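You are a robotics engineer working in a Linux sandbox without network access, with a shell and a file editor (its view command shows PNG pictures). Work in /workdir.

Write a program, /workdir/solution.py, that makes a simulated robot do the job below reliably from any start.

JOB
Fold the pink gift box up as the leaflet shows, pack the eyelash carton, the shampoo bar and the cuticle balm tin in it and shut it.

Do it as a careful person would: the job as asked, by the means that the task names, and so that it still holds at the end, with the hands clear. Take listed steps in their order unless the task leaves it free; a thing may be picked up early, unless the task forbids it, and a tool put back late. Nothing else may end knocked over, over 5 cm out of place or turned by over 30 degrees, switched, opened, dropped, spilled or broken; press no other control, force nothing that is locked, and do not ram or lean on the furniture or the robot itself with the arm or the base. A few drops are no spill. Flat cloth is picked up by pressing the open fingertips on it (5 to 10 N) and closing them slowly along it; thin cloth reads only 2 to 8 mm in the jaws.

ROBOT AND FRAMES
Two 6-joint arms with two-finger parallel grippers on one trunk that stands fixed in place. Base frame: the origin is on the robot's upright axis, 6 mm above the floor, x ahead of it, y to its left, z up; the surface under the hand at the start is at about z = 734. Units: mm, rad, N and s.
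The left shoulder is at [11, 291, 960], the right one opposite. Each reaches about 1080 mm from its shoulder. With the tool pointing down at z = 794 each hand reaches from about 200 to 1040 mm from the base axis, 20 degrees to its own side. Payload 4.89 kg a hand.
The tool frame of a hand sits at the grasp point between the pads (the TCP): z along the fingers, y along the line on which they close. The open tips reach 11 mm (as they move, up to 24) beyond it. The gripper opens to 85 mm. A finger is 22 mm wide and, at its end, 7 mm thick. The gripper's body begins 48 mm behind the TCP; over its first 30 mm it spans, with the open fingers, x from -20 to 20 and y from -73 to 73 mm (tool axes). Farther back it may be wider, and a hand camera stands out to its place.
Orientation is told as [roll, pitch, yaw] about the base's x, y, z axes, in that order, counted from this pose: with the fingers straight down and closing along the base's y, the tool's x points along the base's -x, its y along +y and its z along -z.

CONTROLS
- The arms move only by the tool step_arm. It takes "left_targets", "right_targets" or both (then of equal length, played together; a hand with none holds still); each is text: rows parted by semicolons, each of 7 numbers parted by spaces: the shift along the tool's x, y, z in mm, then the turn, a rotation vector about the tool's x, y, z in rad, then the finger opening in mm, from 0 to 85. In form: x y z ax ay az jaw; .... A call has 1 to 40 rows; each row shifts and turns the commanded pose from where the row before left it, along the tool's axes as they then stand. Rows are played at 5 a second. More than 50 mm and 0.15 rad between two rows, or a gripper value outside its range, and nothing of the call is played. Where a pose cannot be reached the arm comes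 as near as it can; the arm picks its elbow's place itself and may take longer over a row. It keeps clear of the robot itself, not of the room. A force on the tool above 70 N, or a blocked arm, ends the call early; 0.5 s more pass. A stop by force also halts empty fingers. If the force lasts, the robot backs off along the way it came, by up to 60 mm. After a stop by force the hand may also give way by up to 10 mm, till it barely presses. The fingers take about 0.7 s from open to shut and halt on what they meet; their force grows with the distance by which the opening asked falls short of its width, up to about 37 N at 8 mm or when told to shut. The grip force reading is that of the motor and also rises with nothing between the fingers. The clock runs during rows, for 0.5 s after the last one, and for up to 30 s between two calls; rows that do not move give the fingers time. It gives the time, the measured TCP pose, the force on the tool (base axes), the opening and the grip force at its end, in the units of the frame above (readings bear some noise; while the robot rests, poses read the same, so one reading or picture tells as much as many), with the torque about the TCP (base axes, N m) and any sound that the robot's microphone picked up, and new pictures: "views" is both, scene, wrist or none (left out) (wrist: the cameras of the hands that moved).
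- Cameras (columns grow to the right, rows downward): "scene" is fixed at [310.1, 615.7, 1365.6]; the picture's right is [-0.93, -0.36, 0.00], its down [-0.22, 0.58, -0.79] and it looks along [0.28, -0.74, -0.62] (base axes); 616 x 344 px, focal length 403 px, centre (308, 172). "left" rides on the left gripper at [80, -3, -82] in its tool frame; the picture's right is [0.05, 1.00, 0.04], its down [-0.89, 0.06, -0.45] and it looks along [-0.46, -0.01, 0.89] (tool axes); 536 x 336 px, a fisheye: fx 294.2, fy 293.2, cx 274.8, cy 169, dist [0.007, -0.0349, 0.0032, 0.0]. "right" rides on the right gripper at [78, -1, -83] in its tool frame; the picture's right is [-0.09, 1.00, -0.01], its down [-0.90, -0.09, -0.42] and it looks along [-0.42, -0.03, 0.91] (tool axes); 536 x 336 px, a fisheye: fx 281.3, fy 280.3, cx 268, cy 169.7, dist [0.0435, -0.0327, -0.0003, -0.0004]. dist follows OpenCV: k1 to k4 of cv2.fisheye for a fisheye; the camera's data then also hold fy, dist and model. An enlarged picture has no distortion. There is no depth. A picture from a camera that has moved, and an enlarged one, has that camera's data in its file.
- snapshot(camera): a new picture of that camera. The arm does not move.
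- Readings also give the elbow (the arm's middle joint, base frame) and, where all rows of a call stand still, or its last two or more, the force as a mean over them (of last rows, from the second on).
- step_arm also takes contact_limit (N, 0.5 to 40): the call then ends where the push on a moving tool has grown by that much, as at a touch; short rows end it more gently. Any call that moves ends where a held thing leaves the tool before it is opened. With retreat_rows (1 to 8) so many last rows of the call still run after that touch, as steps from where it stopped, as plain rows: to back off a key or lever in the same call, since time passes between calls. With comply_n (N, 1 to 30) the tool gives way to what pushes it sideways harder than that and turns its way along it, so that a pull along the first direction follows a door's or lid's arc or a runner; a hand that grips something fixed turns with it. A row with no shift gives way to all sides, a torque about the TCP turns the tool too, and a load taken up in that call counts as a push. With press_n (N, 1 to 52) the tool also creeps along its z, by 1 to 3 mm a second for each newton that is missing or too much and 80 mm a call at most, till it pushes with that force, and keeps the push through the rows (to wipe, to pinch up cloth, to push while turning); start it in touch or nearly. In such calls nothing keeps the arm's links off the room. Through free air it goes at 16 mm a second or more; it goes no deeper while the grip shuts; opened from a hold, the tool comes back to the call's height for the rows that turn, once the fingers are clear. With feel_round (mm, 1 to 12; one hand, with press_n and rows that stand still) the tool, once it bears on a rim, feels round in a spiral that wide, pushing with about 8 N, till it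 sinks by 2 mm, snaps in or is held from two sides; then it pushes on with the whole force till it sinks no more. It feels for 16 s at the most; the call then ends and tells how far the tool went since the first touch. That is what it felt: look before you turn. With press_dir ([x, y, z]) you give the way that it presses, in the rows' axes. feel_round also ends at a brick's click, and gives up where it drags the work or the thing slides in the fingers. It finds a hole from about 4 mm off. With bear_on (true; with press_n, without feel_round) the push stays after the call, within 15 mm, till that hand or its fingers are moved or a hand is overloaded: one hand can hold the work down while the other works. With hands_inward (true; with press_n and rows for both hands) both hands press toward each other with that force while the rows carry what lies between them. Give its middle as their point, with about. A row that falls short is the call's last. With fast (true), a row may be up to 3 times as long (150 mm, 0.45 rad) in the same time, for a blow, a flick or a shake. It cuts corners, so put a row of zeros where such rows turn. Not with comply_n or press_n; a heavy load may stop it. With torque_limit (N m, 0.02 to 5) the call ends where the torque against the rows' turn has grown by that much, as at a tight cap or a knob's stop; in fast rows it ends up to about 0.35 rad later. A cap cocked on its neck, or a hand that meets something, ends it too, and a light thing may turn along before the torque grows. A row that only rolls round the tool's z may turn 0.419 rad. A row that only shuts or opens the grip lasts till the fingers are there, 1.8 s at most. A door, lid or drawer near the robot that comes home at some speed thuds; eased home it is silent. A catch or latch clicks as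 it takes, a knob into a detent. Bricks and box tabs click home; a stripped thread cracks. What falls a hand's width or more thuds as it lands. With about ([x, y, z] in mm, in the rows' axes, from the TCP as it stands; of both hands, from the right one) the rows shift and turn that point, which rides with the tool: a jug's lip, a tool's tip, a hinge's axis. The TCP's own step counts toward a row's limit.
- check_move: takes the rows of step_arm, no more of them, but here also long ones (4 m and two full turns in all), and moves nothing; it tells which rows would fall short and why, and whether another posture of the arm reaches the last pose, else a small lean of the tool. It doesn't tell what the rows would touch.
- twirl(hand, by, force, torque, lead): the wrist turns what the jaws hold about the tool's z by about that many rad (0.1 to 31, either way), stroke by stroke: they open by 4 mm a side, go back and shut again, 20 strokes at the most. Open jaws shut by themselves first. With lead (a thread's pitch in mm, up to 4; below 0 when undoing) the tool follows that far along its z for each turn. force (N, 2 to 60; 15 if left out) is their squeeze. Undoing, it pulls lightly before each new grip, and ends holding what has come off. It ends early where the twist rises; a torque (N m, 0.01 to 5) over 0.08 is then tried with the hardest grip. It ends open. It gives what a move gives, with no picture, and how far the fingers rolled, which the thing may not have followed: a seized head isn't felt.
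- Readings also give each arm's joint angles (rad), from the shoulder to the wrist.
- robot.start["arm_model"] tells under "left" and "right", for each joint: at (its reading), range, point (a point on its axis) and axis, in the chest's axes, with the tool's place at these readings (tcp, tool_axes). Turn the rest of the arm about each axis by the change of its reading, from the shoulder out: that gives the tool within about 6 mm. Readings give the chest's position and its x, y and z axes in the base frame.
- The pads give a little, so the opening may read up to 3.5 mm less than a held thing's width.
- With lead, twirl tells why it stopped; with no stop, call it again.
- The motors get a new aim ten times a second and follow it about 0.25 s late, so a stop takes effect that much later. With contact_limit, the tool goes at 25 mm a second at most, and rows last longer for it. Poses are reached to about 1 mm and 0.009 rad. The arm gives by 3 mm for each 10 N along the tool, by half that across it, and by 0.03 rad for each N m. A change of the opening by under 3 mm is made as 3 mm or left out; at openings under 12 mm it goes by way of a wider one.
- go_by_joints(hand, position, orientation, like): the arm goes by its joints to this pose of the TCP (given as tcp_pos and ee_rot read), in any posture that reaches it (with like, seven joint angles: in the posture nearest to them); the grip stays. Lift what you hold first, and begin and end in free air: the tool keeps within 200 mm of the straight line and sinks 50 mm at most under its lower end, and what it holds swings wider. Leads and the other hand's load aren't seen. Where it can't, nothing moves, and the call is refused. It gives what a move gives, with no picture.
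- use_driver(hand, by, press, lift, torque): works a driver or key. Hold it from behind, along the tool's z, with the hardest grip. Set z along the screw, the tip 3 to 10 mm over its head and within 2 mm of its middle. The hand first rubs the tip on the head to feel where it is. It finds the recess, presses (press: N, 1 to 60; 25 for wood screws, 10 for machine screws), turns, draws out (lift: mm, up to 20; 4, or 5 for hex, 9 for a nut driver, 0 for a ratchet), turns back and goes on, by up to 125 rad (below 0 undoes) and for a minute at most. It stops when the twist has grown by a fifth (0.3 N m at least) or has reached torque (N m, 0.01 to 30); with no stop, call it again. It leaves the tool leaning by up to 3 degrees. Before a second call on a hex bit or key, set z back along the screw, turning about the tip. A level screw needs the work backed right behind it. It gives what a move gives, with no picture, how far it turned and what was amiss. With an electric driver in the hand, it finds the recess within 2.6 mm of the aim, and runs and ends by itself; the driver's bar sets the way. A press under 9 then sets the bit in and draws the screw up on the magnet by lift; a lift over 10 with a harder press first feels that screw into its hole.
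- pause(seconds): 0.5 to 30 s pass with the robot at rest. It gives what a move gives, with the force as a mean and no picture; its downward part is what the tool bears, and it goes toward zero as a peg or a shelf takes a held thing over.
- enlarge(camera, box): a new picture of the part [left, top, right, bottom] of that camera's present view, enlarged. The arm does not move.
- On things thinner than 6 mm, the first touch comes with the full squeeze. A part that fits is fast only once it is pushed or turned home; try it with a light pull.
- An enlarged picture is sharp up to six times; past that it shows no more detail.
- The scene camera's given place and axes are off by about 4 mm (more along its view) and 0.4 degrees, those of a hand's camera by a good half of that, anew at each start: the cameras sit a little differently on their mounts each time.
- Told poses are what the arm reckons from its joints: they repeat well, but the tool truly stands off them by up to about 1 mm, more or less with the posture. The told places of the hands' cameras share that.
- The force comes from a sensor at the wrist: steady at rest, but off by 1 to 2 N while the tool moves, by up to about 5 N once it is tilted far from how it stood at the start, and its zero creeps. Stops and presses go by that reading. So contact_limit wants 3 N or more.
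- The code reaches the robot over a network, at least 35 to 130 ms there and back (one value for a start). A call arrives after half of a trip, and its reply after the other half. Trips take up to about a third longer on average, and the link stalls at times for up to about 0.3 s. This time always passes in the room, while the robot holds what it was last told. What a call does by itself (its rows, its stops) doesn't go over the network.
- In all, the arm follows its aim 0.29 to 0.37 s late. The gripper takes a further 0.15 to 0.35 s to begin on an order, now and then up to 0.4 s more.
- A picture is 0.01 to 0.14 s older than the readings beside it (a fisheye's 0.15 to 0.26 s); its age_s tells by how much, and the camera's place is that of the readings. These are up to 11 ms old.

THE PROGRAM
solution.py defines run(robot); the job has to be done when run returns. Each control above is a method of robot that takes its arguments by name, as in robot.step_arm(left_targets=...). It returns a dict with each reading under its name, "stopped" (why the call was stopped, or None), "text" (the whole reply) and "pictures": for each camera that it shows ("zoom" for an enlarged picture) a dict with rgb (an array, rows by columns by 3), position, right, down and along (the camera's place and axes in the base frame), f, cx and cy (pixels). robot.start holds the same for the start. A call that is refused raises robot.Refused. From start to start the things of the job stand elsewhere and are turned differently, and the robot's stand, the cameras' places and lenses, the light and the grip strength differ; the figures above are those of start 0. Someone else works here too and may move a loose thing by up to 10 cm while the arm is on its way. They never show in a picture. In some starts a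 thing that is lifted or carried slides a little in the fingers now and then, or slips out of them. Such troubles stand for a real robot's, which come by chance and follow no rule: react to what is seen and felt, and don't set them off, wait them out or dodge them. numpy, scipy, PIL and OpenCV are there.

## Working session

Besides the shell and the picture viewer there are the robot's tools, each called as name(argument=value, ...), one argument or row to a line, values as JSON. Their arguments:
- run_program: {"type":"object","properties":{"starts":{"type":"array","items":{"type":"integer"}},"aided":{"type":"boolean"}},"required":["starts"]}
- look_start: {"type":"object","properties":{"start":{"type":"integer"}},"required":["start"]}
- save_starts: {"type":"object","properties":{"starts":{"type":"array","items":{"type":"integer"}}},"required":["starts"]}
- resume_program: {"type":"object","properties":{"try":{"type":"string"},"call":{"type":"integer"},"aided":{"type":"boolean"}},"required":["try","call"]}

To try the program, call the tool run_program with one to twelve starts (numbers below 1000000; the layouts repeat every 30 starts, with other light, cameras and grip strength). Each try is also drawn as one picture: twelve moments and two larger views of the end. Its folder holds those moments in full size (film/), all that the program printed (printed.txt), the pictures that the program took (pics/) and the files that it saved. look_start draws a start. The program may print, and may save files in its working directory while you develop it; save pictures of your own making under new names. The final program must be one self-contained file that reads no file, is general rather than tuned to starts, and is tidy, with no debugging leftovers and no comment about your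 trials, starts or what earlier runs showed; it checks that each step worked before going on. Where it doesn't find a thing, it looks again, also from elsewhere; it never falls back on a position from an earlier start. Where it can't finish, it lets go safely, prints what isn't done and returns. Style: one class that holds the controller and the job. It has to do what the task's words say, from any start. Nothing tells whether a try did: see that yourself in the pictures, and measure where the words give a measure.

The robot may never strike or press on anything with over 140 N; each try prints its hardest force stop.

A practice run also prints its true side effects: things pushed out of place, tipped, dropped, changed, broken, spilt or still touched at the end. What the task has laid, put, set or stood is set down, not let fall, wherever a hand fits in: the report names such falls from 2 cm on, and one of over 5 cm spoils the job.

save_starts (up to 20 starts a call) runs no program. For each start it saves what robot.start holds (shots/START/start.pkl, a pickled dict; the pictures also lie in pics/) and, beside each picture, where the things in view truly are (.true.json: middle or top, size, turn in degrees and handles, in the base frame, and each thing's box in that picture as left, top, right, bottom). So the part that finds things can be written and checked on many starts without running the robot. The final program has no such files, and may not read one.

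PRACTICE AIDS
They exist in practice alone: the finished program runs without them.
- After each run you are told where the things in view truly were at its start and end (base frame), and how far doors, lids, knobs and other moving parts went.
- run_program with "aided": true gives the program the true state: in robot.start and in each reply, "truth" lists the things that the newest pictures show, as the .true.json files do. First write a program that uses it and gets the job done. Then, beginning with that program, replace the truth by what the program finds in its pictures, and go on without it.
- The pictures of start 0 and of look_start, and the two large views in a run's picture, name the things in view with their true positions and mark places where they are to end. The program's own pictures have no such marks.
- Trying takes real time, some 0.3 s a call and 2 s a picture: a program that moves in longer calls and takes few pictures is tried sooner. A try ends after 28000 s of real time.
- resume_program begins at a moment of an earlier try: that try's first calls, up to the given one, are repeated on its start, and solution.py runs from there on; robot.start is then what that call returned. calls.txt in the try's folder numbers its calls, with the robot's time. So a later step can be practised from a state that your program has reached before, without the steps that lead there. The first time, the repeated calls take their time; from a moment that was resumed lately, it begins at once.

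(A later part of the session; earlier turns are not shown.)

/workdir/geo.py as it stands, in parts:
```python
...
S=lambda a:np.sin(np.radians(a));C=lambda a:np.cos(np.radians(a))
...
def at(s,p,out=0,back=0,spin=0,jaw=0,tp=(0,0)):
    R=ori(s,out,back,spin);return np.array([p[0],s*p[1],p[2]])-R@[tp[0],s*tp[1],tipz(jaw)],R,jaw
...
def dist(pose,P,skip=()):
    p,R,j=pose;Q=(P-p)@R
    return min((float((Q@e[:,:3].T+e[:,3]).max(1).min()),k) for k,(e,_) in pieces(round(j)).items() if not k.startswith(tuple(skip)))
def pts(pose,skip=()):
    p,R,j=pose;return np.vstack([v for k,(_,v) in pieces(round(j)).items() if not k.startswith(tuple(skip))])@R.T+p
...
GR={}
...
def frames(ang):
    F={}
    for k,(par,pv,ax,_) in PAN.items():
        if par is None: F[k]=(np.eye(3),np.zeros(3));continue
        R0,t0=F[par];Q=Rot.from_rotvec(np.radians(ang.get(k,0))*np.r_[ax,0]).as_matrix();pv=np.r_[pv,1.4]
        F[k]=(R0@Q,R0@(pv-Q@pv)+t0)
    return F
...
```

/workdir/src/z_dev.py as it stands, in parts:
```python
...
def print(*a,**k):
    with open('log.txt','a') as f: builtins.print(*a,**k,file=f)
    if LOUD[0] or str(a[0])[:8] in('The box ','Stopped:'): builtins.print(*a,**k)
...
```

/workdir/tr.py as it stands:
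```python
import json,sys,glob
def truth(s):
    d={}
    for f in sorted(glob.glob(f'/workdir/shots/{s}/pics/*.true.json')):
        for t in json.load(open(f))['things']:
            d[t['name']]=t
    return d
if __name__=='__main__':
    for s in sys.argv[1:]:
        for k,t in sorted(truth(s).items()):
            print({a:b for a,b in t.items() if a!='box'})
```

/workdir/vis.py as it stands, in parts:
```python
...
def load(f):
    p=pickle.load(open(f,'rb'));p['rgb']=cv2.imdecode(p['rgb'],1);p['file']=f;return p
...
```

```bash
cd /workdir && cat src/d_lid.py src/e_pack.py src/f_job.py src/z_dev.py; cat pr.sh res.sh mk.sh t_full.py
```

```text
    # ---- the lid ----

    def fold_wing(self, s):
        """Twists a lid wing forward between loose fingers, then squeezes it against the lid."""
        def pose(point, swing, out, jaw, pad=0):
            frame = turn('y', -lean)
            a, b, c = Rotation.from_matrix(frame @ turn('z', swing - 90) @ turn('y', -out)).as_euler('XYZ', True)
            return self.at(s, LID_CREASE + frame @ point, -a, -b, c, jaw, pad)

        def fork(a, jaw=12, away=0):
            out = np.interp(a, [0, 90], [22, 35])
            radius = 19 + away * sin(out)
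            return pose((-radius * sin(a), 82 + radius * cos(a), 50 + away * cos(out)), a, out, jaw)

        def front(x, y, jaw, z=56):
            return pose((x, y, z), 0, np.interp(y, [70, 130], [44, 28]), jaw, -1)

        for lean in range(3, 25, 3):
            if self.posture(s, *front(-15, 55, 17)[:2])[0] > 14:
                break
        self.go(s, self.at(s, (0, 180, 180), 20, 10, -90, 70), fork(0, 70, 60), fork(0, 70), fork(0))
        self.go(s, *map(fork, range(10, 131, 10)))
        self.wait(3)
        self.go(s, *map(fork, range(120, 69, -10)), fork(65, 40), fork(65, 40, 65))
        self.go(s, front(-10, 135, 40, 105), front(0, 130, 40))
        self.go(s, front(-18, 118, 50), front(-35, 99, 58), step=8)
        self.go(s, front(-36, 80, 47), front(-30, 65, 35), front(-21, 57, 25), front(-15, 55, 17), step=4)
        self.wait(6)
        self.go(s, front(-21, 57, 25), front(-30, 65, 35), front(-36, 80, 47), front(-38, 125, 50), step=6)
        self.go(s, self.at(s, (-10, 175, 130), 25, 10, -90, 50))

    @staticmethod
    def lid_point(lean, bend, along, off=0):
        """A point (X, 0, Z) at a distance past the tuck's crease (before it: on the lid) and off the card."""
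        angle = lean + bend * (along > 0)
        return np.array([55 - 104.6 * sin(lean) - along * sin(angle) + off * cos(angle), 0,
                         60.4 + 104.6 * cos(lean) + along * cos(angle) + off * sin(angle)])

    def crease_tuck(self, s):
        """Takes the tuck flap loosely between the pads, bends it forward and the lid back."""
        def fork(lean, bend, along=6, jaw=12):
            return self.at(s, self.lid_point(lean, bend, along), 0, lean + bend, -90, jaw)

        self.go(s, self.at(s, (0, 170, 200), 10, 5, -90, 70), self.at(s, (45, 130, 195), 5, 0, -90, 70),
                fork(5, 0, 25, 70))
        self.go(s, fork(0, 0, 12), fork(0, 0))
        self.go(s, *(fork(-55 * k, 105 * k) for k in np.linspace(0, 1, 16)), step=10)
        self.wait(5)
        self.go(s, *(fork(-55 * k, 105 * k) for k in np.linspace(1, 0.55, 8)), fork(-30, 58, 6, 50), step=10)
        self.go(s, fork(-30, 58, 75, 50), self.at(s, (0, 100, 220), 10, 20, -90, 50))

    def shut_lid(self, s):
        """One fingertip on the tuck flap and one on the lid steer the flap in behind the front wall."""
        def push(lean, bend=62, up=0):
            jaw = np.interp(lean, [-10, 20], [0, 52])
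            return self.at(s, self.lid_point(lean, bend, 33, 1.4) + [0, 0, up], 0, 10, -90, jaw, -1)

        def both(lean, bend):
            front = self.lid_point(lean, bend, 33, 1.4)
            x, _, z = self.lid_point(lean, bend, -45, 2.4) - front
            return self.at(s, front, 0, np.degrees(np.arctan2(z, x)), -90, 52, -1)

        self.go(s, push(10, up=45), push(-42, up=48), push(-45))
        self.go(s, *map(push, range(-40, 21, 5)), step=12)
        self.go(s, *map(push, range(22, 51, 2)))
        self.go(s, *(push(50 + k / 2, 60 + 6 * k) for k in range(1, 9)), step=2)
        self.go(s, *(both(lean, 110) for lean in range(56, 69, 2)), both(70, 105), step=3)
        self.go(s, *(self.at(s, (0.42 * back - 57, 0, 63), 0, back, -90, 52, -1) for back in range(20, -3, -2)))
        self.go(s, self.shifted(s, (0, 0, 30)), self.at(s, (-35, 0, 90), 0, 0, -90))
        self.go(s, self.at(s, (-35, 0, 57), 0, 0, -90), step=3)
        self.wait(6)
        self.go(s, self.at(s, (-35, 0, 120), 0, 0, -90), step=10)

    # ---- packing ----

    def gripping(self, s, point, heading, width, jaw):
        """The pose that has a thing of this width at the fingertips, the wrist leaning to its camera."""
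        place, rot, _ = self.reachable(s, point, turn('z', heading) @ turn('y', -15) @ DOWN, width)
        return place, rot, float(np.clip(jaw, 0, 85))

    def grips(self, s):
        return self.reading[HAND[s] + '_finger_force'] > 3 and self.width(s) > 30

    def pick(self, s, item):
        """Takes an item across its width; tells whether it is in the fingers.

        Fingers that stick between the item and its neighbour open a little to make room.
        """
        width, apart = item['width'], item['width'] + item['room']

        def pose(z, jaw):
            point = np.array([item['x'], item['y'], self.known['z'] + z])
            return self.gripping(s, point, self.grip_heading(s, item), width, jaw)

        self.go(s, pose(60, 85))
        last_look = [self.picture(s)]
        if not is_seen(fit(item, last_look, dict.fromkeys(ITEM_SPREAD, 1), (10, 5)), last_look):
            return False
        self.go(s, pose(50, apart), pose(35, apart), step=8)
        for highest in (13.5, 18):
            self.go(s, pose(-3, apart), step=3, contact_limit=4)
            foot = self.tip(s)[2]
            if foot < highest:
                break
            self.go(s, pose(foot + 2, apart), pose(foot + 2, width + 26))
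            self.go(s, pose(foot + 2, apart))
        else:
            self.go(s, pose(60, apart))
            return False
        self.go(s, pose(foot + 4, apart))
        for more in (0, 3):
            self.go(s, pose(foot + 4, width - item['squeeze'] - more))
            if self.grips(s):
                break
        self.go(s, pose(40, self.jaw[s]), step=10)
        return self.grips(s)

    def put(self, s, y, spin, support):
        """Carries the held item past the rim at (0, y) and sets it down; gives where, or None if it was lost."""
        width, jaw = self.width(s), self.jaw[s]

        def pose(*point):
            return self.gripping(s, self.to_base(s, point), self.known['yaw'] + s * spin, width, jaw)

        slope = self.to_box(s, self.origin + pose(0, y, support)[1][:, 2])
        x, y, z = np.array([0, y, 60]) + slope * (support + 6 - 60) / slope[2]
        self.stopped_at = self.pose(s)[0]
        self.go(s, self.shifted(s, (0, max(0, 210 - self.tip(s)[1]), 0)), pose(-10, 210, 40), pose(-10, 180, 80),
                pose(-20, 130, 80), pose(-20, y, 80), pose(0, y, 72), step=25)
        if not self.grips(s):
            self.hints.append(self.stopped_at)
            return None
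        self.go(s, pose(x, y, z - 5), step=4, contact_limit=5)
        self.go(s, self.shifted(s, (0, 0, 0), width + 6))
        self.go(s, self.shifted(s, -slope * 30), step=10)
        return x, y

    def push_aside(self, s, x, y):
        """Slides the shampoo bar toward the side wall, where open fingers could not set it."""
        def pose(y, z):
            return self.at(s, (x, y, z), 0, 10)

        self.go(s, pose(y, 36), pose(y, 36))
        self.go(s, pose(y - 48, 36), pose(y - 48, 9), step=12)
        self.go(s, pose(0, 9), step=6)
        self.go(s, pose(-8, 9), pose(-8, 36))

    def lies_in_box(self, s, item, support):
        """Looks down into the box for an item."""
        middle = self.to_base(s, (0, 0, support))
        pictures = [self.look_at(s, middle, self.known['yaw'] - s * azimuth, slant, 330)
                    for azimuth, slant in ((25, 20), (70, 15))]
        found, likeness = spot(self.item_at(item, middle), pictures, 60)
        self.last = found, likeness
        return likeness > 0.75 * item['likeness'] and np.all(np.abs(self.to_box(s, place_of(found))[:2]) < (35, 70))

    def pack(self, s, kind, y, spin, support):
        for _ in range(4):
            self.stand_aside(s)
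            item = self.find_item(s, kind)
            if not self.pick(s, item):
                continue
            place = self.put(s, y, spin, support)
            if place and kind is BAR:
                self.push_aside(s, *place)
            self.go(s, self.shifted(s, (-10, 0, 50)), self.shifted(s, (-40, 0, 70)), self.shifted(s, (-50, 40, 130)))
            if self.lies_in_box(s, item, support):
                self.inspect(s)
                return
        raise RuntimeError(f"the {kind['name']} did not get into the box")

    # ---- the job ----

    def nearer_hand(self, x, y):
        return min(HAND, key=lambda s: np.linalg.norm(self.to_base(s, (x, y, 0)) - self.shoulder(s)))

    def swap(self, s, hold, *where):
        """Hand s takes over the holding, and the other hand sees whether the box is still where it was."""
        for _ in range(3):
            if s in self.pinned:
                return
            self.stand_aside(s)
            self.stand_aside(-s)
            hold(s, *where)
            held = self.tip(s)
            self.inspect(-s)
            if np.linalg.norm(self.tip(s) - held) > 10:
                self.pinned.clear()
        if s not in self.pinned:
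            raise RuntimeError('the box could not be held down')

    def fold(self, s, move, expected, least):
        """Makes a move till the panels that it folds are seen to stand at `least` degrees, all told."""
        for _ in range(3):
            move(s)
            self.inspect(s, expected)
            if sum(self.known[panel] for panel, angle in expected.items() if angle > 0) >= least:
                return
        raise RuntimeError('the card did not stay folded')

    def fold_end_walls(self):
        s = self.nearer_hand(210, 130)
        if np.linalg.norm(self.to_base(-s, (-190, 170, 200)) - self.shoulder(s)) < 300:
            s = -s
        self.swap(-s, self.hold_floor, -35, 60, 30, 35, -15)
        self.fold(s, self.raise_back_wall, {BACK: 82, 'lid': 10, ('ear', 1, 1): -12, ('ear', -1, 1): -12}, 78)
        self.slide_clear()
        s = self.nearer_hand(-150, 0)
        self.pinned.clear()
        self.swap(-s, self.hold_floor, 25, 0, 38, 5, 0, 36)
        self.fold(s, self.lift_front_wall, {FRONT: 20}, 10)
        self.fold(s, self.crease_front_wall, {FRONT: 87, ('ear', 1, -1): -18, ('ear', -1, -1): -18}, 75)

    def fold_ears(self):
        first = self.nearer_hand(-150, 0)
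        for s in (first, -first):
            self.swap(-s, self.hold_floor)
            ears = [('ear', s, 1), ('ear', s, -1)]
            for _ in range(3):
                for _, _, end in ears:
                    self.fold_ear(s, end)
                self.inspect(s, *({ear: 88} for ear in ears))
                ears = [ear for ear in ears if self.known[ear] < 65]
                if not ears:
                    break
            else:
                raise RuntimeError('an ear did not stay folded')

    def fold_side_walls(self):
        first = self.nearer_hand(210, 130)
        for s in (first, -first):
            outer, top, inner = ('outer', s), ('top', s), ('inner', s)
            self.swap(-s, self.hold_floor)
            if s == first:
                self.nudge_walls(s)
            self.fold(s, self.raise_side, {outer: 44, inner: 15}, 42)
            self.fold(s, self.crease_side, {outer: 45, top: 52, inner: 27}, 90)
            for _ in range(3):
                if self.lock_side(s):
                    self.seat_side(s)
                    self.inspect(s, dict.fromkeys([outer, top, inner], 90))
                    if self.known[outer] > 80:
                        break
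                self.stand_aside(s)
                self.inspect(s, {outer: 50, top: 60, inner: 50})
                self.nudge_walls(s)
            else:
                raise RuntimeError('a side wall did not lock')
            self.known.update(dict.fromkeys([outer, top, inner, ('ear', s, 1), ('ear', s, -1)], 90))

    def fold_lid_flaps(self):
        last = self.nearer_hand(210, 130)
        self.pinned.clear()
        for s in (-last, last):
            self.swap(-s, self.hold_rim)
            self.fold(s, self.fold_wing, {('wing', s): 93}, 82)
        s = self.nearer_hand(80, 0)
        self.swap(-s, self.hold_rim)
        self.fold(s, self.crease_tuck, {'lid': -26, 'tuck': 55}, 40)

    def pack_goods(self):
        self.swap(1, self.hold_rim)
        self.pack(-1, BAR, 15, 0, CARD)
        self.pack(-1, TIN, -25, -38, CARD)
        self.pack(-1, CARTON, 0, -90, CARD + BAR['height'])

    def shut_box(self):
        s = self.nearer_hand(80, 0)
        self.swap(-s, self.hold_rim)
        self.fold(s, self.shut_lid, {'lid': 90, 'tuck': 90}, 165)
        self.stand_aside(-s)

    def run(self):
        steps = {'finding the box': self.find_blank,
                 'folding up the back and front walls': self.fold_end_walls,
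                 'folding the ears in': self.fold_ears,
                 'locking the side walls': self.fold_side_walls,
                 "folding the lid's wings and tuck flap": self.fold_lid_flaps,
                 'packing the goods': self.pack_goods,
                 'shutting the box': self.shut_box}
        for number, step in enumerate(steps.values()):
            try:
                step()
            except (RuntimeError, self.robot.Refused) as reason:
                print(f'Stopped: {reason}. Not done: {"; ".join(list(steps)[number:])}.')
                break
        else:
            print('The box is folded, packed and shut.')
        for s in sorted(HAND, key=lambda hand: hand in self.pinned):
            self.stand_aside(s)


import pickle
np.set_printoptions(suppress=True,precision=1,linewidth=220)
I=lambda v:'('+','.join('%d'%round(x) for x in v)+')'
KEY={'fw':('wall',-1),'bw':('wall',1),'l':'lid','tf':'tuck'}
for _c,_s in(('l',1),('r',-1)):
    KEY.update({_c+'fe':('ear',_s,-1),_c+'be':('ear',_s,1),_c+'ow':('outer',_s),_c+'wt':('top',_s),_c+'iw':('inner',_s),_c+'lw':('wing',_s)})
AB={v:k for k,v in KEY.items()}
_spot=spot
import builtins
LOUD=[False]
def print(*a,**k):
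    with open('log.txt','a') as f: builtins.print(*a,**k,file=f)
    if LOUD[0] or str(a[0])[:8] in('The box ','Stopped:'): builtins.print(*a,**k)
def spot(item,pictures,span):
    r=_spot(item,pictures,span);print('spot%d=%.2f'%(span,r[1]),end=' ');return r
class Log(GiftBoxJob):
    """prints truth beside the estimates and saves the pictures; changes nothing"""
    trace=False
    def __init__(s,robot):
        s.T={};s.n=0;s.fresh=set();s.old={};s.tag='blank';super().__init__(robot);s.n=-1;s.note(robot.start)
    def note(s,r):
        s.n+=1
        if r.get('truth'): s.fresh=set()
        for t in r.get('truth') or []:
            n=t['name'].replace('pink gift box ','')
            if 'now' in t: n=''.join(w[0] for w in n.split())
            s.T[n]=t;s.fresh.add(n)
        if s.n and 'left_tcp_pos' in r:
            odd=[l[:130] for l in r['text'].split('\n') if (':' not in l[:28] or 'sound' in l) and 'allow a turn' not in l and 'picture' not in l and 'as much as was asked' not in l and l.strip()]
            if odd: print('\n  ![%d]'%s.n,re.sub(r'out of reach, approached.*?: row \d+ |the arm would |the readings.*|the commanded.*',r'',odd[0]))
        return super().note(r)
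    def picture(s,h):
        p=super().picture(h)
        pickle.dump(dict(p,smooth=None,rgb=cv2.imencode('.png',p['rgb'])[1],truth=dict(s.T),fresh=s.fresh,known={k:v for k,v in s.known.items() if not callable(v)},tag=s.tag),open('v%03d.pkl'%s.n,'wb'))
        return p
    def changes(s):
        new={n:t['now'] for n,t in sorted(s.T.items()) if 'now' in t and abs(t['now']-s.old.get(n,0))>2.5};s.old.update(new)
        return new
    def st(s,tag=''):
        for c in ['scene']+[HAND[h] for h in HAND if h not in s.pinned][:1]: s.note(s.robot.snapshot(camera=c))
        d=s.to_box(1,np.array(s.T['pink gift box']['centre']))[:2]
        print('<%s %s%s>'%(tag,' '.join('%s=%.0f'%q for q in s.changes().items()),(' box'+I(d) if abs(d).max()>3 else '')))
    def side(s,h,tag=''):
        s.note(s.robot.snapshot(camera='scene'));s.note(s.robot.snapshot(camera=HAND[h]));c=HAND[h][0]
        print('%s w%.1f f%.0f F%s'%(tag,s.width(h),s.reading[HAND[h]+'_finger_force'],I(s.force(h))),*('%.1f%s'%(s.T[c+n]['now'],'?'*(c+n not in s.fresh)) for n in('ow','wt','iw')))
    def go(s,h,*a,**k):
        r=super().go(h,*a,**k)
        if s.trace: s.st('%d tip%s F%s w%.0f'%(s.n,I(s.tip(h)),I(s.force(h)),s.width(h)))
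        return r
    def report(s,keys=()):
        ch=s.changes();b=s.T.get('pink gift box');k=s.known
        e=[k['x']-b['centre'][0],k['y']-b['centre'][1],wrapped(k['yaw']-b['yaw']-90)] if b else [0]
        names=[AB[a] for a in keys if s.known[a]>0 or a=='lid']
        print('[%d]'%s.n,('ERR'+I(e)+' ')*(np.abs(e).max()>2).item()+' '.join(['%s=%.0f/%.0f'%(n,k[KEY[n]],s.T.get(n,{}).get('now',np.nan)) for n in names]+['%s/%.0f'%q for q in ch.items() if q[0] not in names]),end='\n' if keys else ' ')
        pickle.dump({a:{k:v for k,v in getattr(s,a).items() if not callable(v)} for a in('known','aim','jaw','pinned','way_out')}|{'hints':s.hints},open('k%03d.pkl'%s.n,'wb'))
    def find_blank(s):
        super().find_blank();s.report();print('z %.1f'%(s.known['z']+1.4-s.T['pink gift box']['centre'][2]) if s.T else '')
    def inspect(s,h,*steps):
        s.tag={k:v for st in steps for k,v in st.items()};super().inspect(h,*steps);s.report(s.tag)
    def look_at_box(s,h,az=(0,50)):
        if az!=(0,50): print('RELOOK',end=' ')
        return super().look_at_box(h,az)
    def lock_side(s,h):
        r=super().lock_side(h);print('' if r else 'NOLOCK ',end='');return r
    def find_item(s,h,kind):
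        s.tag=kind['name'];print('\n'+s.tag[:7],end=' ');it=super().find_item(h,kind);t=s.T.get(s.tag)
        if t: print('[%d] err'%s.n,np.array([it['x']-t['centre'][0],it['y']-t['centre'][1],wrapped(it['heading']-t['yaw'],180)*(not it['round']),it['width']-t['size'][1]]),end=' ')
        return it
    def pick(s,h,item):
        r=super().pick(h,item);print('pick %s w%.1f f%.1f'%(r or 'FAILED',s.width(h)-item['width'],s.reading[HAND[h]+'_finger_force']),end=' ');return r
    def lies_in_box(s,h,item,support):
        s.tag='in '+item['name'];r=super().lies_in_box(h,item,support);t=s.T.get(item['name'])
        print('in' if r else 'NOTIN',I(s.to_box(1,place_of(s.last[0]))[:2]),t and (I(s.to_box(1,np.array(t['centre']))),int(wrapped(t['yaw']-s.known['yaw'],180)),t['tilt']),end=' ');return r
    def resume(s,blob):
        LOUD[0]=True
        for a,v in pickle.loads(blob).items():
            if a=='hints': s.hints=v
            else: getattr(s,a).update(v)
        s.overview=[s.smoothed(s.note(s.robot.snapshot(camera='scene'))['pictures']['scene'])];s.changes()
#!/bin/bash
# pr.sh run [regex] : only the odd parts of the logs
for d in /workdir/runs/${1}_*; do echo -n "$(basename $d): "; grep -oE "${2:-!\[[0-9]+\].{0,75}|ERR[^ ]*|NOLOCK|RELOOK|NOTIN|pick FAILED.{0,12}}" $d/log.txt | sed 's/the held thing left the tool/left/; s/stopped in //' | uniq | tr '\n' ' ' | cut -c1-${3:-900}; echo; done
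#!/bin/bash
# res.sh try call : builds solution.py from t.py (def go(d)) with the state saved at that call
cd /workdir; python3 - "$1" "$2" <<'P'
import sys
open('/tmp/res.py','w').write(open('t.py').read()+'\ndef run(robot):\n    d=D(robot);d.resume(%r);main(d)\n'%open('runs/%s/k%03d.pkl'%(sys.argv[1],int(sys.argv[2])),'rb').read())
P
./mk.sh /tmp/res.py
#!/bin/bash
cd /workdir; cat src/[a-y]_*.py src/z_dev.py "$@" > solution.py; python3 -m py_compile solution.py
def run(robot):
    Log(robot).run()
```

```bash
cd /workdir && ./pr.sh 050; echo; cat runs/050_start1/log.txt; echo; cat runs/050_start16/log.txt; ls runs/050_start1 | head -50 | tr '\n' ' '; cat vis.py
```

```text
050_start1: 
050_start11: 
050_start16: 
050_start19: 
050_start3: 
050_start4: 
050_start6: ERR(1,2,0) 

050_start9: 

[20]  z -1.0
[32]  [53] bw=85/86 l=12/11 lbe/-11 rbe/-11
[65] l/14 [77] bw/83 [89]  Stopped: the box could not be held down. Not done: folding up the back and front walls; folding the ears in; locking the side walls; folding the lid's wings and tuck flap; packing the goods; shutting the box.

[20]  z -0.9
[31]  [52] bw=86/86 l=10/10 lbe/-12 rbe/-12
[63]  [75] bw/69 l/31 lbe/-9 rbe/-9 [87]  [100] fw=18/19
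[110] fw=88/88 lfe/-20 rfe/-20
[124] lbe=86/87 lfe=89/90 bw/72 fw/83
[135]  [149] rbe=85/86 rfe=89/90 bw/77
[161]  [183] low=35/0 liw=28/22 l/26 lwt/6
[195] low=49/49 lwt=24/35 liw=54/44

  ![198] stopped in row 11 (left hand): the held thing left the tool; 
[216] low=50/52 lwt=22/34 liw=79/69 bw/80
[223] low=50/52 lwt=52/34 liw=47/69

  ![232] stopped in row 11 (left hand): the held thing left the tool; 
[250] low=51/53 lwt=24/34 liw=77/71
[257] low=51/53 lwt=52/34 liw=47/71

  ![266] stopped in row 11 (left hand): the held thing left the tool; 

  ![271] stopped in row 1 (left hand): the held thing left the tool; 
[286] low=51/53 lwt=22/32 liw=79/72 bw/68 l/34
[293] low=51/53 lwt=22/32 liw=78/72
Stopped: a side wall did not lock. Not done: locking the side walls; folding the lid's wings and tuck flap; packing the goods; shutting the box.
calls.txt film film.png k020.pkl k032.pkl k053.pkl k065.pkl k077.pkl k089.pkl log.txt pics printed.txt solution.py v003.pkl v006.pkl v009.pkl v013.pkl v016.pkl v019.pkl v029.pkl v032.pkl v050.pkl v053.pkl v062.pkl v065.pkl v074.pkl v077.pkl v086.pkl v089.pkl import glob,pickle,cv2,numpy as np
def load(f):
    p=pickle.load(open(f,'rb'));p['rgb']=cv2.imdecode(p['rgb'],1);p['file']=f;return p
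def run(r): return [load(f) for f in sorted(glob.glob(f'/workdir/runs/{r}/v*.pkl'))]
def show(ims,cols,size=None,out='/workdir/pics/m.png'):
    ims=[np.dstack([i]*3) if i.ndim==2 else i for i in ims];ims=[np.clip(i,0,255).astype(np.uint8) for i in ims]
    if size: ims=[cv2.resize(i,(size,size*i.shape[0]//i.shape[1]),interpolation=cv2.INTER_AREA) for i in ims]
    while len(ims)%cols: ims.append(ims[0]*0)
    cv2.imwrite(out,np.vstack([np.hstack(ims[i:i+cols]) for i in range(0,len(ims),cols)])[...,::-1])
import solution as S
np.set_printoptions(suppress=True,precision=1,linewidth=200)
def prep(p): p['smooth']=cv2.GaussianBlur(p['rgb'].astype(np.float32),(0,0),1.0);return p
def true(p,z=None):
    T=p['truth'];b=T['pink gift box'];k=dict.fromkeys(S.PANELS,0.0);k.update(x=b['centre'][0],y=b['centre'][1],yaw=b['yaw']+90,z=p['known']['z'])
    k.update({S.KEY[n]:t['now'] for n,t in T.items() if n in S.KEY});return k
BOX=dict(outline=S.box_outline,contrast=S.pink_edges)
def known(r,n): return {**pickle.load(open(f'/workdir/runs/{r}/k{n:03d}.pkl','rb'))['known'],**BOX}
def pics(r,a,b): return [prep(load(f)) for f in sorted(glob.glob(f'/workdir/runs/{r}/v*.pkl')) if a<=int(f[-7:-4])<=b]
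def draw(st,p,sc=2):
    im=cv2.resize(p['rgb'],None,fx=sc,fy=sc,interpolation=cv2.INTER_CUBIC)
    P,_,_,sh=st['outline'](st,S.camera(st,p)[0],True);px=(S.project(st,p,P)+.5)*sc-.5;n=set(S.find_edges(st,p,2)[0])
    for i in np.flatnonzero(sh): cv2.circle(im,tuple(int(v*16) for v in np.clip(px[i],-99,9999)),36,(0,255,0) if i in n else (0,0,255),-1,cv2.LINE_AA,4)
    return im
def item(p,kind):
    t=p['truth'][kind['name']];return {**p['known'],**kind,'x':t['centre'][0],'y':t['centre'][1],'z':t['foot_top_z'][0],'heading':t['yaw'],**dict(zip(('length','width','height'),t['size'])),'outline':S.item_outline,'contrast':S.item_edges}
RUNS=('042_start2','042_start5','038_start12','038_start14','037_start15','037_start19','042_start13','042_start15')
```

View /workdir/runs/050_start1/film.png

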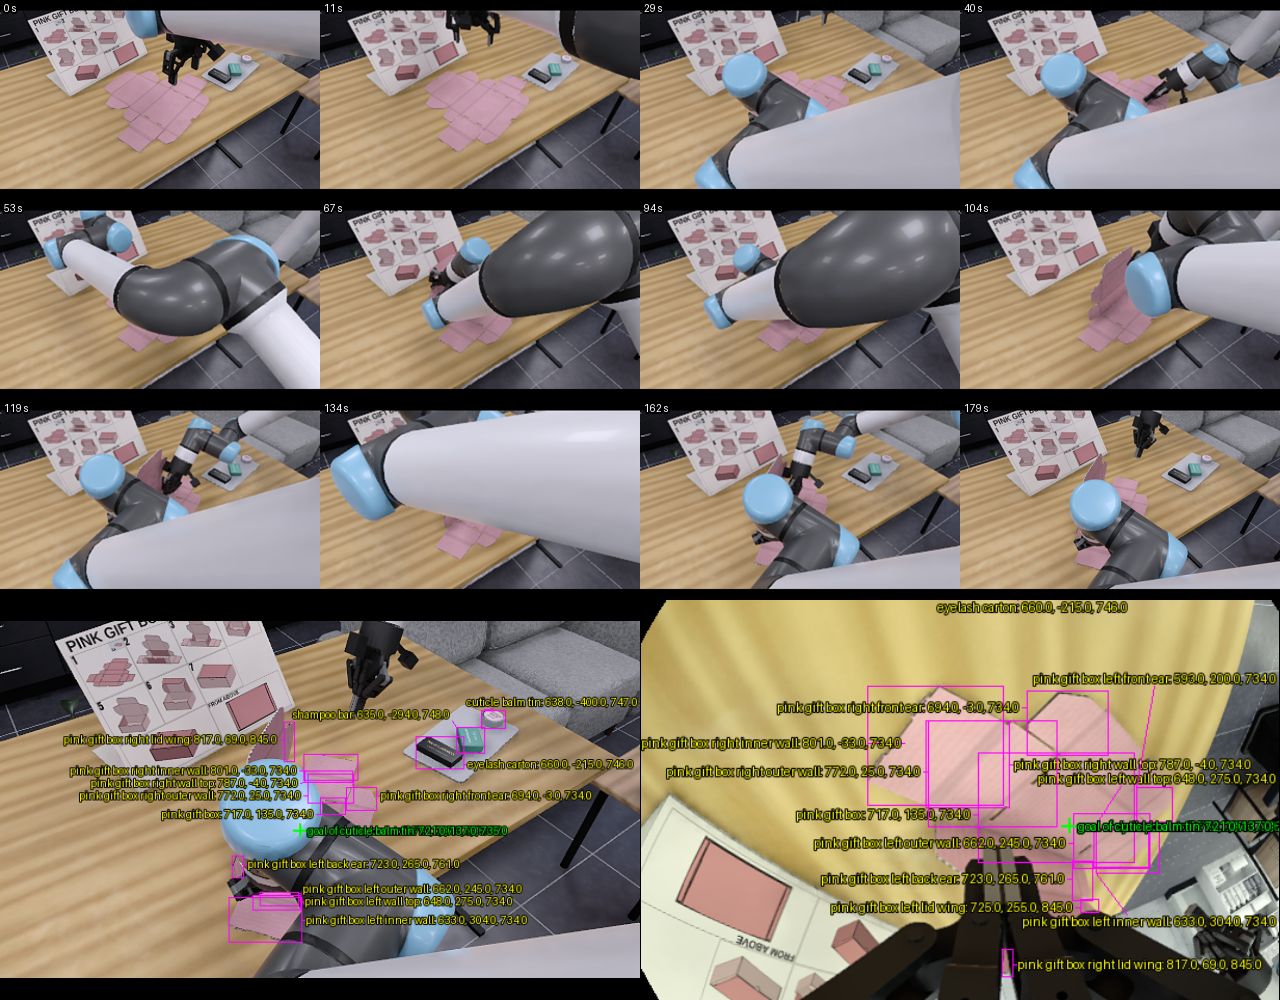

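```bash
cd /workdir && cat > poses.py <<'E'
import sys,glob,pickle,numpy as np
for d in sorted(glob.glob('/workdir/runs/%s*'%sys.argv[1])):
    last=None;out=[]
    for f in sorted(glob.glob(d+'/k*.pkl')):
        k=pickle.load(open(f,'rb'));p=np.array([k['known'][a] for a in('x','y','yaw')])
        if last is None: out.append('(%d,%d,%d)'%tuple(p))
        elif np.abs(p-last).max()>4: out.append('%s%s:(%d,%d,%d)'%(f[-7:-4],''.join('LR'[h<0] for h in k['pinned']),*(p-last)))
        last=p
    print(d.split('/')[-1],*out)
E
python3 poses.py 050; python3 poses.py 047; sed -n 53,66p runs/050_start1/calls.txt | cut -c1-250; cat geo.py
```

```text
050_start1 (703,62,5) 065R:(8,25,8) 077R:(4,31,8) 089R:(0,15,4)
050_start11 (549,343,-6)
050_start16 (626,118,1) 063R:(12,30,7) 075R:(2,18,2) 087R:(5,-1,3) 161R:(5,2,-1)
050_start19 (705,295,-16)
050_start3 (560,103,-28) 064R:(19,15,6) 076R:(4,3,1)
050_start4 (672,231,30)
050_start6 (667,103,-18) 064R:(10,8,2)
050_start9 (565,-3,18)
047_start0 (588,1,22) 064L:(12,-13,-2)
047_start13 (413,443,-21) 078R:(97,-34,2)
047_start15 (564,12,32)
047_start19 (705,294,-16) 273R:(-1,-6,0)
047_start38 (690,-197,-18) 207R:(1,-4,1)
047_start7 (696,-42,21) 065L:(5,-5,-1) 534L:(5,2,1)
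53 108.1 s enlarge
54 112.0 s step_arm
55 115.5 s step_arm
56 118.6 s step_arm
57 120.2 s step_arm
58 121.5 s step_arm
59 122.5 s step_arm
60 125.5 s step_arm
61 126.7 s pause
62 126.9 s enlarge
63 129.2 s step_arm
64 130.3 s pause
65 130.5 s enlarge
66 133.8 s step_arm
import numpy as np,pickle,cv2
from scipy.spatial import ConvexHull
from lib import *
from functools import lru_cache
S=lambda a:np.sin(np.radians(a));C=lambda a:np.cos(np.radians(a))
def ori(s,out=0,back=0,spin=0): return rx(-s*out)@ry(-back)@rz(s*spin)@DOWN
def at(s,p,out=0,back=0,spin=0,jaw=0,tp=(0,0)):
    R=ori(s,out,back,spin);return np.array([p[0],s*p[1],p[2]])-R@[tp[0],s*tp[1],tipz(jaw)],R,jaw
def prism(yz,x0,x1): return np.array([(x,y,z) for y,z in yz for x in(x0,x1)],float)
@lru_cache(None)
def pieces(j):
    t=tipz(j);h=j/2;ky=np.interp(j,[0,50,85],[62,69,70]);kz=np.interp(j,[0,50,85],[-64,-77,-88]);o={}
    for s in(1,-1):
        m=lambda L:[(s*a,b) for a,b in L]
        o['pad%+d'%s]=prism(m([(h,t),(h+6.5,t),(h+6.5,t-37.5),(h,t-37.5)]),-11,11)
        o['fing%+d'%s]=prism(m([(h+6,t-6.5),(h+13.5,t-6.5),(h+33,t-49),(h+30,t-56),(h+2,t-48)]),-7.5,7.5)
        o['foll%+d'%s]=prism(m([(h+2,t-40),(h+13,t-40),(h+13,t-52),(h+2,t-52)]),-14,14)
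        o['knuck%+d'%s]=prism(m([(h+33,t-49),(ky,kz),(ky-6,kz-7),(40,-85),(h+22,t-53)]),-11,11)
        o['link%+d'%s]=prism(m([(h+2,t-55),(h+13,t-55),(19,-84),(7,-84)]),-19,19)
    o['palm']=prism([(-25,-50),(25,-50),(42,-80),(38,-100),(-38,-100),(-42,-80)],-15,15)
    cyl=lambda r,a,b:np.array([(r*C(q),r*S(q),z) for q in range(0,360,30) for z in(a,b)])
    o['body']=cyl(39,-100,-190);o['wrist']=cyl(46,-190,-300)
    o['xbox']=prism([(-16,-84),(16,-84),(16,-122),(-16,-122)],-55,-32)
    o['cam']=np.array([(x,y,z) for x,z in[(63,-94),(86,-83),(98,-105),(74,-116)] for y in(-16,16)],float)
    o['stalk']=np.array([(x,y,z) for x,z in[(37,-128),(37,-117),(70,-102),(73,-112)] for y in(-6,6)],float)
    r={}
    for k,v in o.items():
        H=ConvexHull(v);pts=[v]
        for f in H.simplices:
            for a,b in((0,1),(1,2),(0,2)): pts.append(np.linspace(v[f[a]],v[f[b]],6))
        r[k]=(np.unique(H.equations.round(5),axis=0),np.unique(np.vstack(pts).round(0),axis=0))
    return r
def dist(pose,P,skip=()):
    p,R,j=pose;Q=(P-p)@R
    return min((float((Q@e[:,:3].T+e[:,3]).max(1).min()),k) for k,(e,_) in pieces(round(j)).items() if not k.startswith(tuple(skip)))
def pts(pose,skip=()):
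    p,R,j=pose;return np.vstack([v for k,(_,v) in pieces(round(j)).items() if not k.startswith(tuple(skip))])@R.T+p
sym=lambda L:L+[(x,-y) for x,y in L[::-1]]
PAN={'floor':(None,None,None,sym([(-54,93.2),(54,93.2)])),
 'fw':('floor',(-54,0),(0,1),sym([(-112.4,90),(-54,90)])),'bw':('floor',(54,0),(0,-1),sym([(54,90),(113,90)])),
 'l':('bw',(113,0),(0,-1),sym([(113,82),(217.6,82)])),'tf':('l',(217.6,0),(0,-1),sym([(217.6,78),(252,78),(265,72),(271,58)]))}
for n,s in(('l',1),('r',-1)):
    m=lambda L:[(x,s*y) for x,y in L];ear=[(57,90),(57,136),(61,139.5),(95,139.5),(109,115),(110,90)]
    PAN[n+'be']=('bw',(0,s*90),(s,0),m(ear));PAN[n+'fe']=('fw',(0,s*90),(s,0),m([(-x,y) for x,y in ear]))
    PAN[n+'ow']=('floor',(0,s*93.2),(s,0),m([(-55.5,93.2),(55.5,93.2),(55.5,152.3),(-55.5,152.3)]))
    PAN[n+'wt']=(n+'ow',(0,s*152.3),(s,0),m([(-51.5,159.2),(51.5,159.2),(51.5,152.3),(-51.5,152.3)]))
    PAN[n+'iw']=(n+'wt',(0,s*159.2),(s,0),m([(-51.5,159.2),(51.5,159.2),(48.5,217),(-48.5,217)]))
    PAN[n+'lw']=('l',(0,s*82),(s,0),m([(115,82),(118,93),(124,104),(134,115),(146,124),(161,133),(195,133),(211,82)]))
GR={}
for k,(_,_,_,poly) in PAN.items():
    a=np.array(poly,np.float32);g=[(x,y) for x in np.arange(a[:,0].min(),a[:,0].max(),4) for y in np.arange(a[:,1].min(),a[:,1].max(),4) if cv2.pointPolygonTest(a,(float(x),float(y)),False)>0]
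    for u,v in zip(a,np.roll(a,1,0)): g+=list(np.linspace(u,v,int(np.linalg.norm(u-v)/2)+2))
    GR[k]=np.c_[np.array(g),np.full(len(g),1.4)]
def frames(ang):
    F={}
    for k,(par,pv,ax,_) in PAN.items():
        if par is None: F[k]=(np.eye(3),np.zeros(3));continue
        R0,t0=F[par];Q=Rot.from_rotvec(np.radians(ang.get(k,0))*np.r_[ax,0]).as_matrix();pv=np.r_[pv,1.4]
        F[k]=(R0@Q,R0@(pv-Q@pv)+t0)
    return F
def report(tag,poses,ang,lim=8,skip=('pad',)):
    F=frames(ang);out=[]
    for i,po in enumerate(poses):
        for k,(R,t) in F.items():
            d,n=dist(po,GR[k]@R.T+t,skip);d-=1.4
            if d<lim and not(k=='floor' and n.startswith('fing') and d>-1.5): out.append('%d:%s/%s %.0f'%(i,k,n,d))
        z=pts(po,('pad','fing'))[:,2].min()
        if z<30: out.append('%d:low %.0f'%(i,z))
    if len(poses)==2:
        d,n=min(dist(poses[0],pts(poses[1])),dist(poses[1],pts(poses[0])))
        if d<45: out.append('hands/%s %.0f'%(n,d))
    print(tag,' '.join(out))
def arm(s,p,R):
    """analytic UR posture: returns (spare reach, wrist1 pos, wrist2 pos, elbow, j5)"""
    base=np.array([60,s*420,960.]);w=p-R[:,2]*242-base;r=np.hypot(*w[:2]);a=np.arctan2(w[1],w[0])+s*np.arcsin(127/r)
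    u=np.array([np.cos(a),np.sin(a),0]);n=np.array([-u[1],u[0],0]);ax=np.cross(R[:,2],n);ax/=np.linalg.norm(ax)
    w1=w-100*ax+s*127*n;d=np.linalg.norm(w1);c=np.clip((425**2+d*d-392**2)/(850*d),-1,1);el=np.arctan2(w1[2],w1@u)+np.arccos(c)
    return 817-d,w1+base,w+base,base+425*(np.cos(el)*u+[0,0,np.sin(el)]),np.degrees(np.arcsin(R[:,2]@n))
from tr import truth
LAY=[truth(i) for i in range(20)]
def reach(tag,s,pose):
    o=[]
    for t in LAY:
        b=t['pink gift box'];B=rz(b['yaw']+90);c=np.array(b['centre'])-[0,0,1.4];r=arm(s,c+B@pose[0],B@pose[1]);o.append((r[0],r[1][2]-c[2]-60))
    o=np.array(o);print(tag,s,'spare',o[:,0].round().astype(int),'w1 min %.0f'%o[:,1].min())
```

```bash
cd /workdir && cat reach.py; cat tr.py
```

```text
"""offline: play the whole job on a fake robot for each layout; report the auto-lean per stage and rows out of reach"""
import numpy as np,sys,io,contextlib,pickle,inspect
from tr import truth
import solution as S
from scipy.spatial.transform import Rotation
SKIP={'go','play','at','reachable','shifted','pose','edge','fork','push','inner','front','both','on_lid','gripping','<genexpr>','<lambda>','<listcomp>','feel_table','bear_on_edge','press','look_at','stage','carry'}
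def stage():
    f=sys._getframe(1)
    while f.f_code.co_name in SKIP: f=f.f_back
    return f.f_code.co_name
def spheres(h,p,R,jaw):
    base=np.array([60,420.*h,960]);w=p-242*R[:,2]-base;sw=S.bearing(*w[:2])+h*np.degrees(np.arcsin(min(1,133/np.hypot(*w[:2]))))
    u=np.array([S.cos(sw),S.sin(sw),0]);n=np.array([-u[1],u[0],0]);link=S.unit(np.cross(R[:,2],n));w2=w-100*link;w1=w2+127*h*n
    d=np.hypot(w1@u,w1[2]);el=np.arctan2(w1[2],w1@u)+np.arccos(np.clip((425**2+d*d-392**2)/(850*d),-1,1));e=425*(np.cos(el)*u+[0,0,np.sin(el)]);m=-h*n;t=p-base
    caps=[(138*m,e+138*m,55),(e+140*m,e,58),(e,w1,40),(w1,w2,42),(w2-20*link,w,42),(w-20*R[:,2],t-100*R[:,2],42),(t+R@[0,55,-70],t+R@[0,-55,-70],20),(t+R@[80,0,-100],t+R@[-40,0,-100],20)]
    caps+=[(t+R@[0,k*50,-60],t+R@[0,k*(jaw/2+5),10],12) for k in(1,-1)]
    return np.vstack([np.c_[np.linspace(a,b,int(np.linalg.norm(a-b)/25)+2)+base,np.full((int(np.linalg.norm(a-b)/25)+2,2),[r,i])] for i,(a,b,r) in enumerate(caps)])
NM='up elb fore w1 w2 w3 kn cam f f'.split()
def gap(A,B):
    D=np.linalg.norm(A[:,None,:3]-B[None,:,:3],axis=2)-A[:,None,3]-B[None,:,3]+500*((A[:,None,4]>4)&(B[None,:,4]>4));i,j=np.unravel_index(D.argmin(),D.shape)
    return D[i,j],NM[int(A[i,4])]+'/'+NM[int(B[j,4])]
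class Fake(S.Dev):
    quiet=True
    def __init__(s,i):
        class R: start=pickle.load(open(f'shots/{i}/start.pkl','rb'))
        R.start['truth']=list(truth(i).values());super().__init__(R);s.tilt={};s.short={};s.rows=0;s.gap={}
    def reachable(s,h,p,rot,*a):
        r=super().reachable(h,p,rot,*a);k=stage()+S.HAND[h][0].upper();s.tilt[k]=max(s.tilt.get(k,0),np.degrees(Rotation.from_matrix(rot.T@r[1]).magnitude()));return r
    def play(s,h,rows,**k):
        other=spheres(-h,*s.aim[-h],s.jaw[-h]);k=stage()+S.HAND[h][0].upper()
        for p,R,j in rows:
            s.gap[k]=min(s.gap.get(k,(999,'')),gap(spheres(h,p,R,j),other))
            sp,ro=s.posture(h,p,R);s.rows+=1
            if sp<2 or abs(ro)>174: s.short[stage()+S.HAND[h][0].upper()]=(int(sp),int(ro))
        s.aim[h]=rows[-1][:2];s.jaw[h]=rows[-1][2];return dict(stopped=None,text='')
    def wait(s,t):pass
    def picture(s,h):pass
    def pose(s,h):return s.aim[h] if hasattr(s,'aim') else super().pose(h)
    def force(s,h):return np.zeros(3)
    def inspect(s,h,e):
        s.look_at_box(h)
if __name__=='__main__':
    for i in range(20):
        f=Fake(i)
        if i==0: print([(np.round(f.posture(h,*f.aim[h])[1]),np.degrees(f.reading[S.HAND[h]+'_joint angles'][6]).round()) for h in(1,-1)],f.posture(1,f.aim[1][0],f.aim[1][1]@S.turn('z',10))[1])
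        with contextlib.redirect_stdout(io.StringIO()): f.find_blank();f.fold_up();f.pack();f.shut()
        print(i,S.HAND[f.lead][0],f.rows,' '.join('%s:%d'%q for q in f.tilt.items() if q[1]>3),f.short or '','| GAP',' '.join('%s:%d(%s)'%(k,*v) for k,v in f.gap.items() if v[0]<(55 if 'up' in v[1] or 'elb' in v[1] else 25)))
import json,sys,glob
def truth(s):
    d={}
    for f in sorted(glob.glob(f'/workdir/shots/{s}/pics/*.true.json')):
        for t in json.load(open(f))['things']:
            d[t['name']]=t
    return d
if __name__=='__main__':
    for s in sys.argv[1:]:
        for k,t in sorted(truth(s).items()):
            print({a:b for a,b in t.items() if a!='box'})
```

```bash
cd /workdir && cat > e13.py <<'E'
from geo import *
import itertools
def cloud(ang,names):
    F=frames(ang);return np.vstack([GR[k]@F[k][0].T+F[k][1] for k in names])
s=-1
BK=cloud(dict(bw=87,l=13,rbe=-11),['bw','l','rlw','tf','rbe'])
FR=np.vstack([cloud(dict(fw=a),['fw','rfe'])[::3] for a in range(60,156,8)]+[cloud(dict(fw=154),['fw','rfe'])])
FR=FR[np.hypot(FR[:,0]+54,FR[:,2])>40]
oth=[at(1,(-65-48*C(a),55,2+48*S(a)),25) for a in(90,120,154)]
OP=np.vstack([pts(o)[::4] for o in oth])
res=[]
for x,y,out,back,spin in [(25,0,38,5,0)]+list(itertools.product((22,28,34),(0,12),(26,32,38),(10,15,20),(0,-12,12))):
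    po=at(s,(x,y,7),out,back,spin)
    a,b,c=dist(po,BK),dist(po,FR),dist(po,OP)
    res.append((min(a[0]-4,b[0],c[0]-15),(x,y,out,back,spin),'back %.0f %s front %.0f %s other %.0f %s'%(*a,*b,*c)))
print(res[0])
for r in sorted(res,reverse=True)[:14]: print(r)
print('default hold',dist(at(s,(3,25,7),28,7,-90),BK))
E
python3 e13.py
```

```text
(-10.583878793860166, (25, 0, 38, 5, 0), 'back -7 body front 7 link-1 other 39 fing+1')
(1.2006578425748913, (22, 0, 26, 20, -12), 'back 7 xbox front 1 link-1 other 17 knuck+1')
(1.1953546059007536, (22, 12, 26, 20, -12), 'back 7 xbox front 1 link-1 other 26 knuck+1')
(-0.24027210252887699, (28, 0, 32, 20, -12), 'back 4 xbox front 1 cam other 27 knuck+1')
(-0.28088491005076577, (28, 12, 32, 20, 0), 'back 4 xbox front -0 knuck-1 other 34 knuck+1')
(-0.2861597113842649, (22, 12, 32, 20, -12), 'back 8 xbox front -0 link-1 other 38 knuck+1')
(-0.32574770089359006, (22, 0, 32, 20, -12), 'back 8 xbox front -0 link-1 other 26 knuck+1')
(-0.4507364566815468, (28, 12, 32, 20, -12), 'back 4 xbox front 1 cam other 38 knuck+1')
(-0.6280866959795883, (28, 0, 32, 20, 0), 'back 4 xbox front -1 knuck-1 other 24 knuck+1')
(-0.6465624539591488, (28, 12, 26, 20, 0), 'back 3 xbox front 2 link-1 other 26 knuck+1')
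(-0.6465624539591488, (28, 0, 26, 20, 0), 'back 3 xbox front 3 link-1 other 18 knuck+1')
(-0.7626851365756764, (22, 12, 26, 20, 0), 'back 8 xbox front -1 knuck-1 other 27 knuck+1')
(-0.7824561065941857, (22, 0, 26, 20, 0), 'back 8 xbox front -1 knuck-1 other 18 knuck+1')
(-1.3161849401293892, (28, 12, 26, 20, -12), 'back 3 xbox front 4 link-1 other 26 knuck+1')
(-1.3161849401293892, (28, 0, 26, 20, -12), 'back 3 xbox front 4 link-1 other 18 knuck+1')
default hold (-1.6136011006344866, 'knuck-1')
```

```bash
cd /workdir && cat > e13.py <<'E'
from geo import *
import itertools
from scipy.optimize import minimize
def cloud(ang,names):
    F=frames(ang);return np.vstack([GR[k]@F[k][0].T+F[k][1] for k in names])
s=-1
F=frames(dict(bw=87,l=12));R,t=F['l']
def lid(po):
    P=(pts(po)-t)@R;m=(P[:,0]>113)&(P[:,0]<271)&(np.abs(P[:,1])<np.interp(P[:,0],[113,161,195,212,271],[86,137,137,86,80]))
    return P[m,2].min()-2.8
FR=np.vstack([cloud(dict(fw=a),['fw','rfe'])[::3] for a in range(60,156,8)]+[cloud(dict(fw=154),['fw','rfe'])])
FR=FR[np.hypot(FR[:,0]+54,FR[:,2])>50]
oth=[at(1,(-65-48*C(a),55,2+48*S(a)),25) for a in(120,154)]
OP=np.vstack([pts(o)[::6] for o in oth])
def ev(v):
    po=at(s,(v[0],v[1],7),*v[2:]);return lid(po),dist(po,FR)[0],dist(po,OP)[0]
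for v in[(25,0,38,5,0),(25,0,38,10,0),(25,0,38,24,0),(22,12,26,20,-12),(3,25,28,7,-90),(3,25,28,12,-90),(0,25,28,10,-90),(20,10,30,15,-25),(20,10,30,10,-25),(20,10,30,25,-25),(20,10,30,15,-40),(20,10,30,10,-15)]: print(v,np.round(ev(v)))
for out in(25,30,35):
  for sp in(0,-20,-40,-60,-90):
    f=lambda u:-min(np.array(ev((u[0],15,out,u[1],sp)))[:2])
    r=minimize(f,[22,15],method='Nelder-Mead',options=dict(maxfev=45,initial_simplex=[[22,15],[30,15],[22,22]]));print(out,sp,r.x.round(),np.round(ev((r.x[0],15,out,r.x[1],sp))))
E
python3 e13.py
```

```text
(25, 0, 38, 5, 0) [-23.   7.  39.]
(25, 0, 38, 10, 0) [-12.   4.  37.]
(25, 0, 38, 24, 0) [ 16. -10.  34.]
(22, 12, 26, 20, -12) [ 8.  1. 30.]
(3, 25, 28, 7, -90) [-4. -7. 51.]
(3, 25, 28, 12, -90) [ 4. -7. 51.]
(0, 25, 28, 10, -90) [ 4. -7. 51.]
(20, 10, 30, 15, -25) [ 0.  1. 29.]
(20, 10, 30, 10, -25) [-9.  3. 32.]
(20, 10, 30, 25, -25) [21. -4. 29.]
(20, 10, 30, 15, -40) [ 3. -1. 31.]
(20, 10, 30, 10, -15) [-9.  5. 35.]
25 0 [28. 20.] [ 3.  3. 28.]
25 -20 [26. 20.] [ 4.  4. 30.]
25 -40 [25. 16.] [ 1.  1. 28.]
25 -60 [28. 20.] [-3. -3. 38.]
25 -90 [ 9. 13.] [-1. -7. 38.]
30 0 [35. 23.] [ 3.  3. 34.]
30 -20 [24. 18.] [ 2.  2. 35.]
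30 -40 [21. 13.] [-1. -1. 33.]
30 -60 [24. 17.] [-3. -4. 44.]
30 -90 [ 6. 10.] [-2. -7. 44.]
35 0 [36. 23.] [ 2.  1. 41.]
35 -20 [21. 15.] [ 1.  1. 47.]
35 -40 [17. 10.] [-2. -2. 44.]
35 -60 [21. 14.] [-4. -4. 48.]
35 -90 [7. 8.] [-5. -7. 51.]
```

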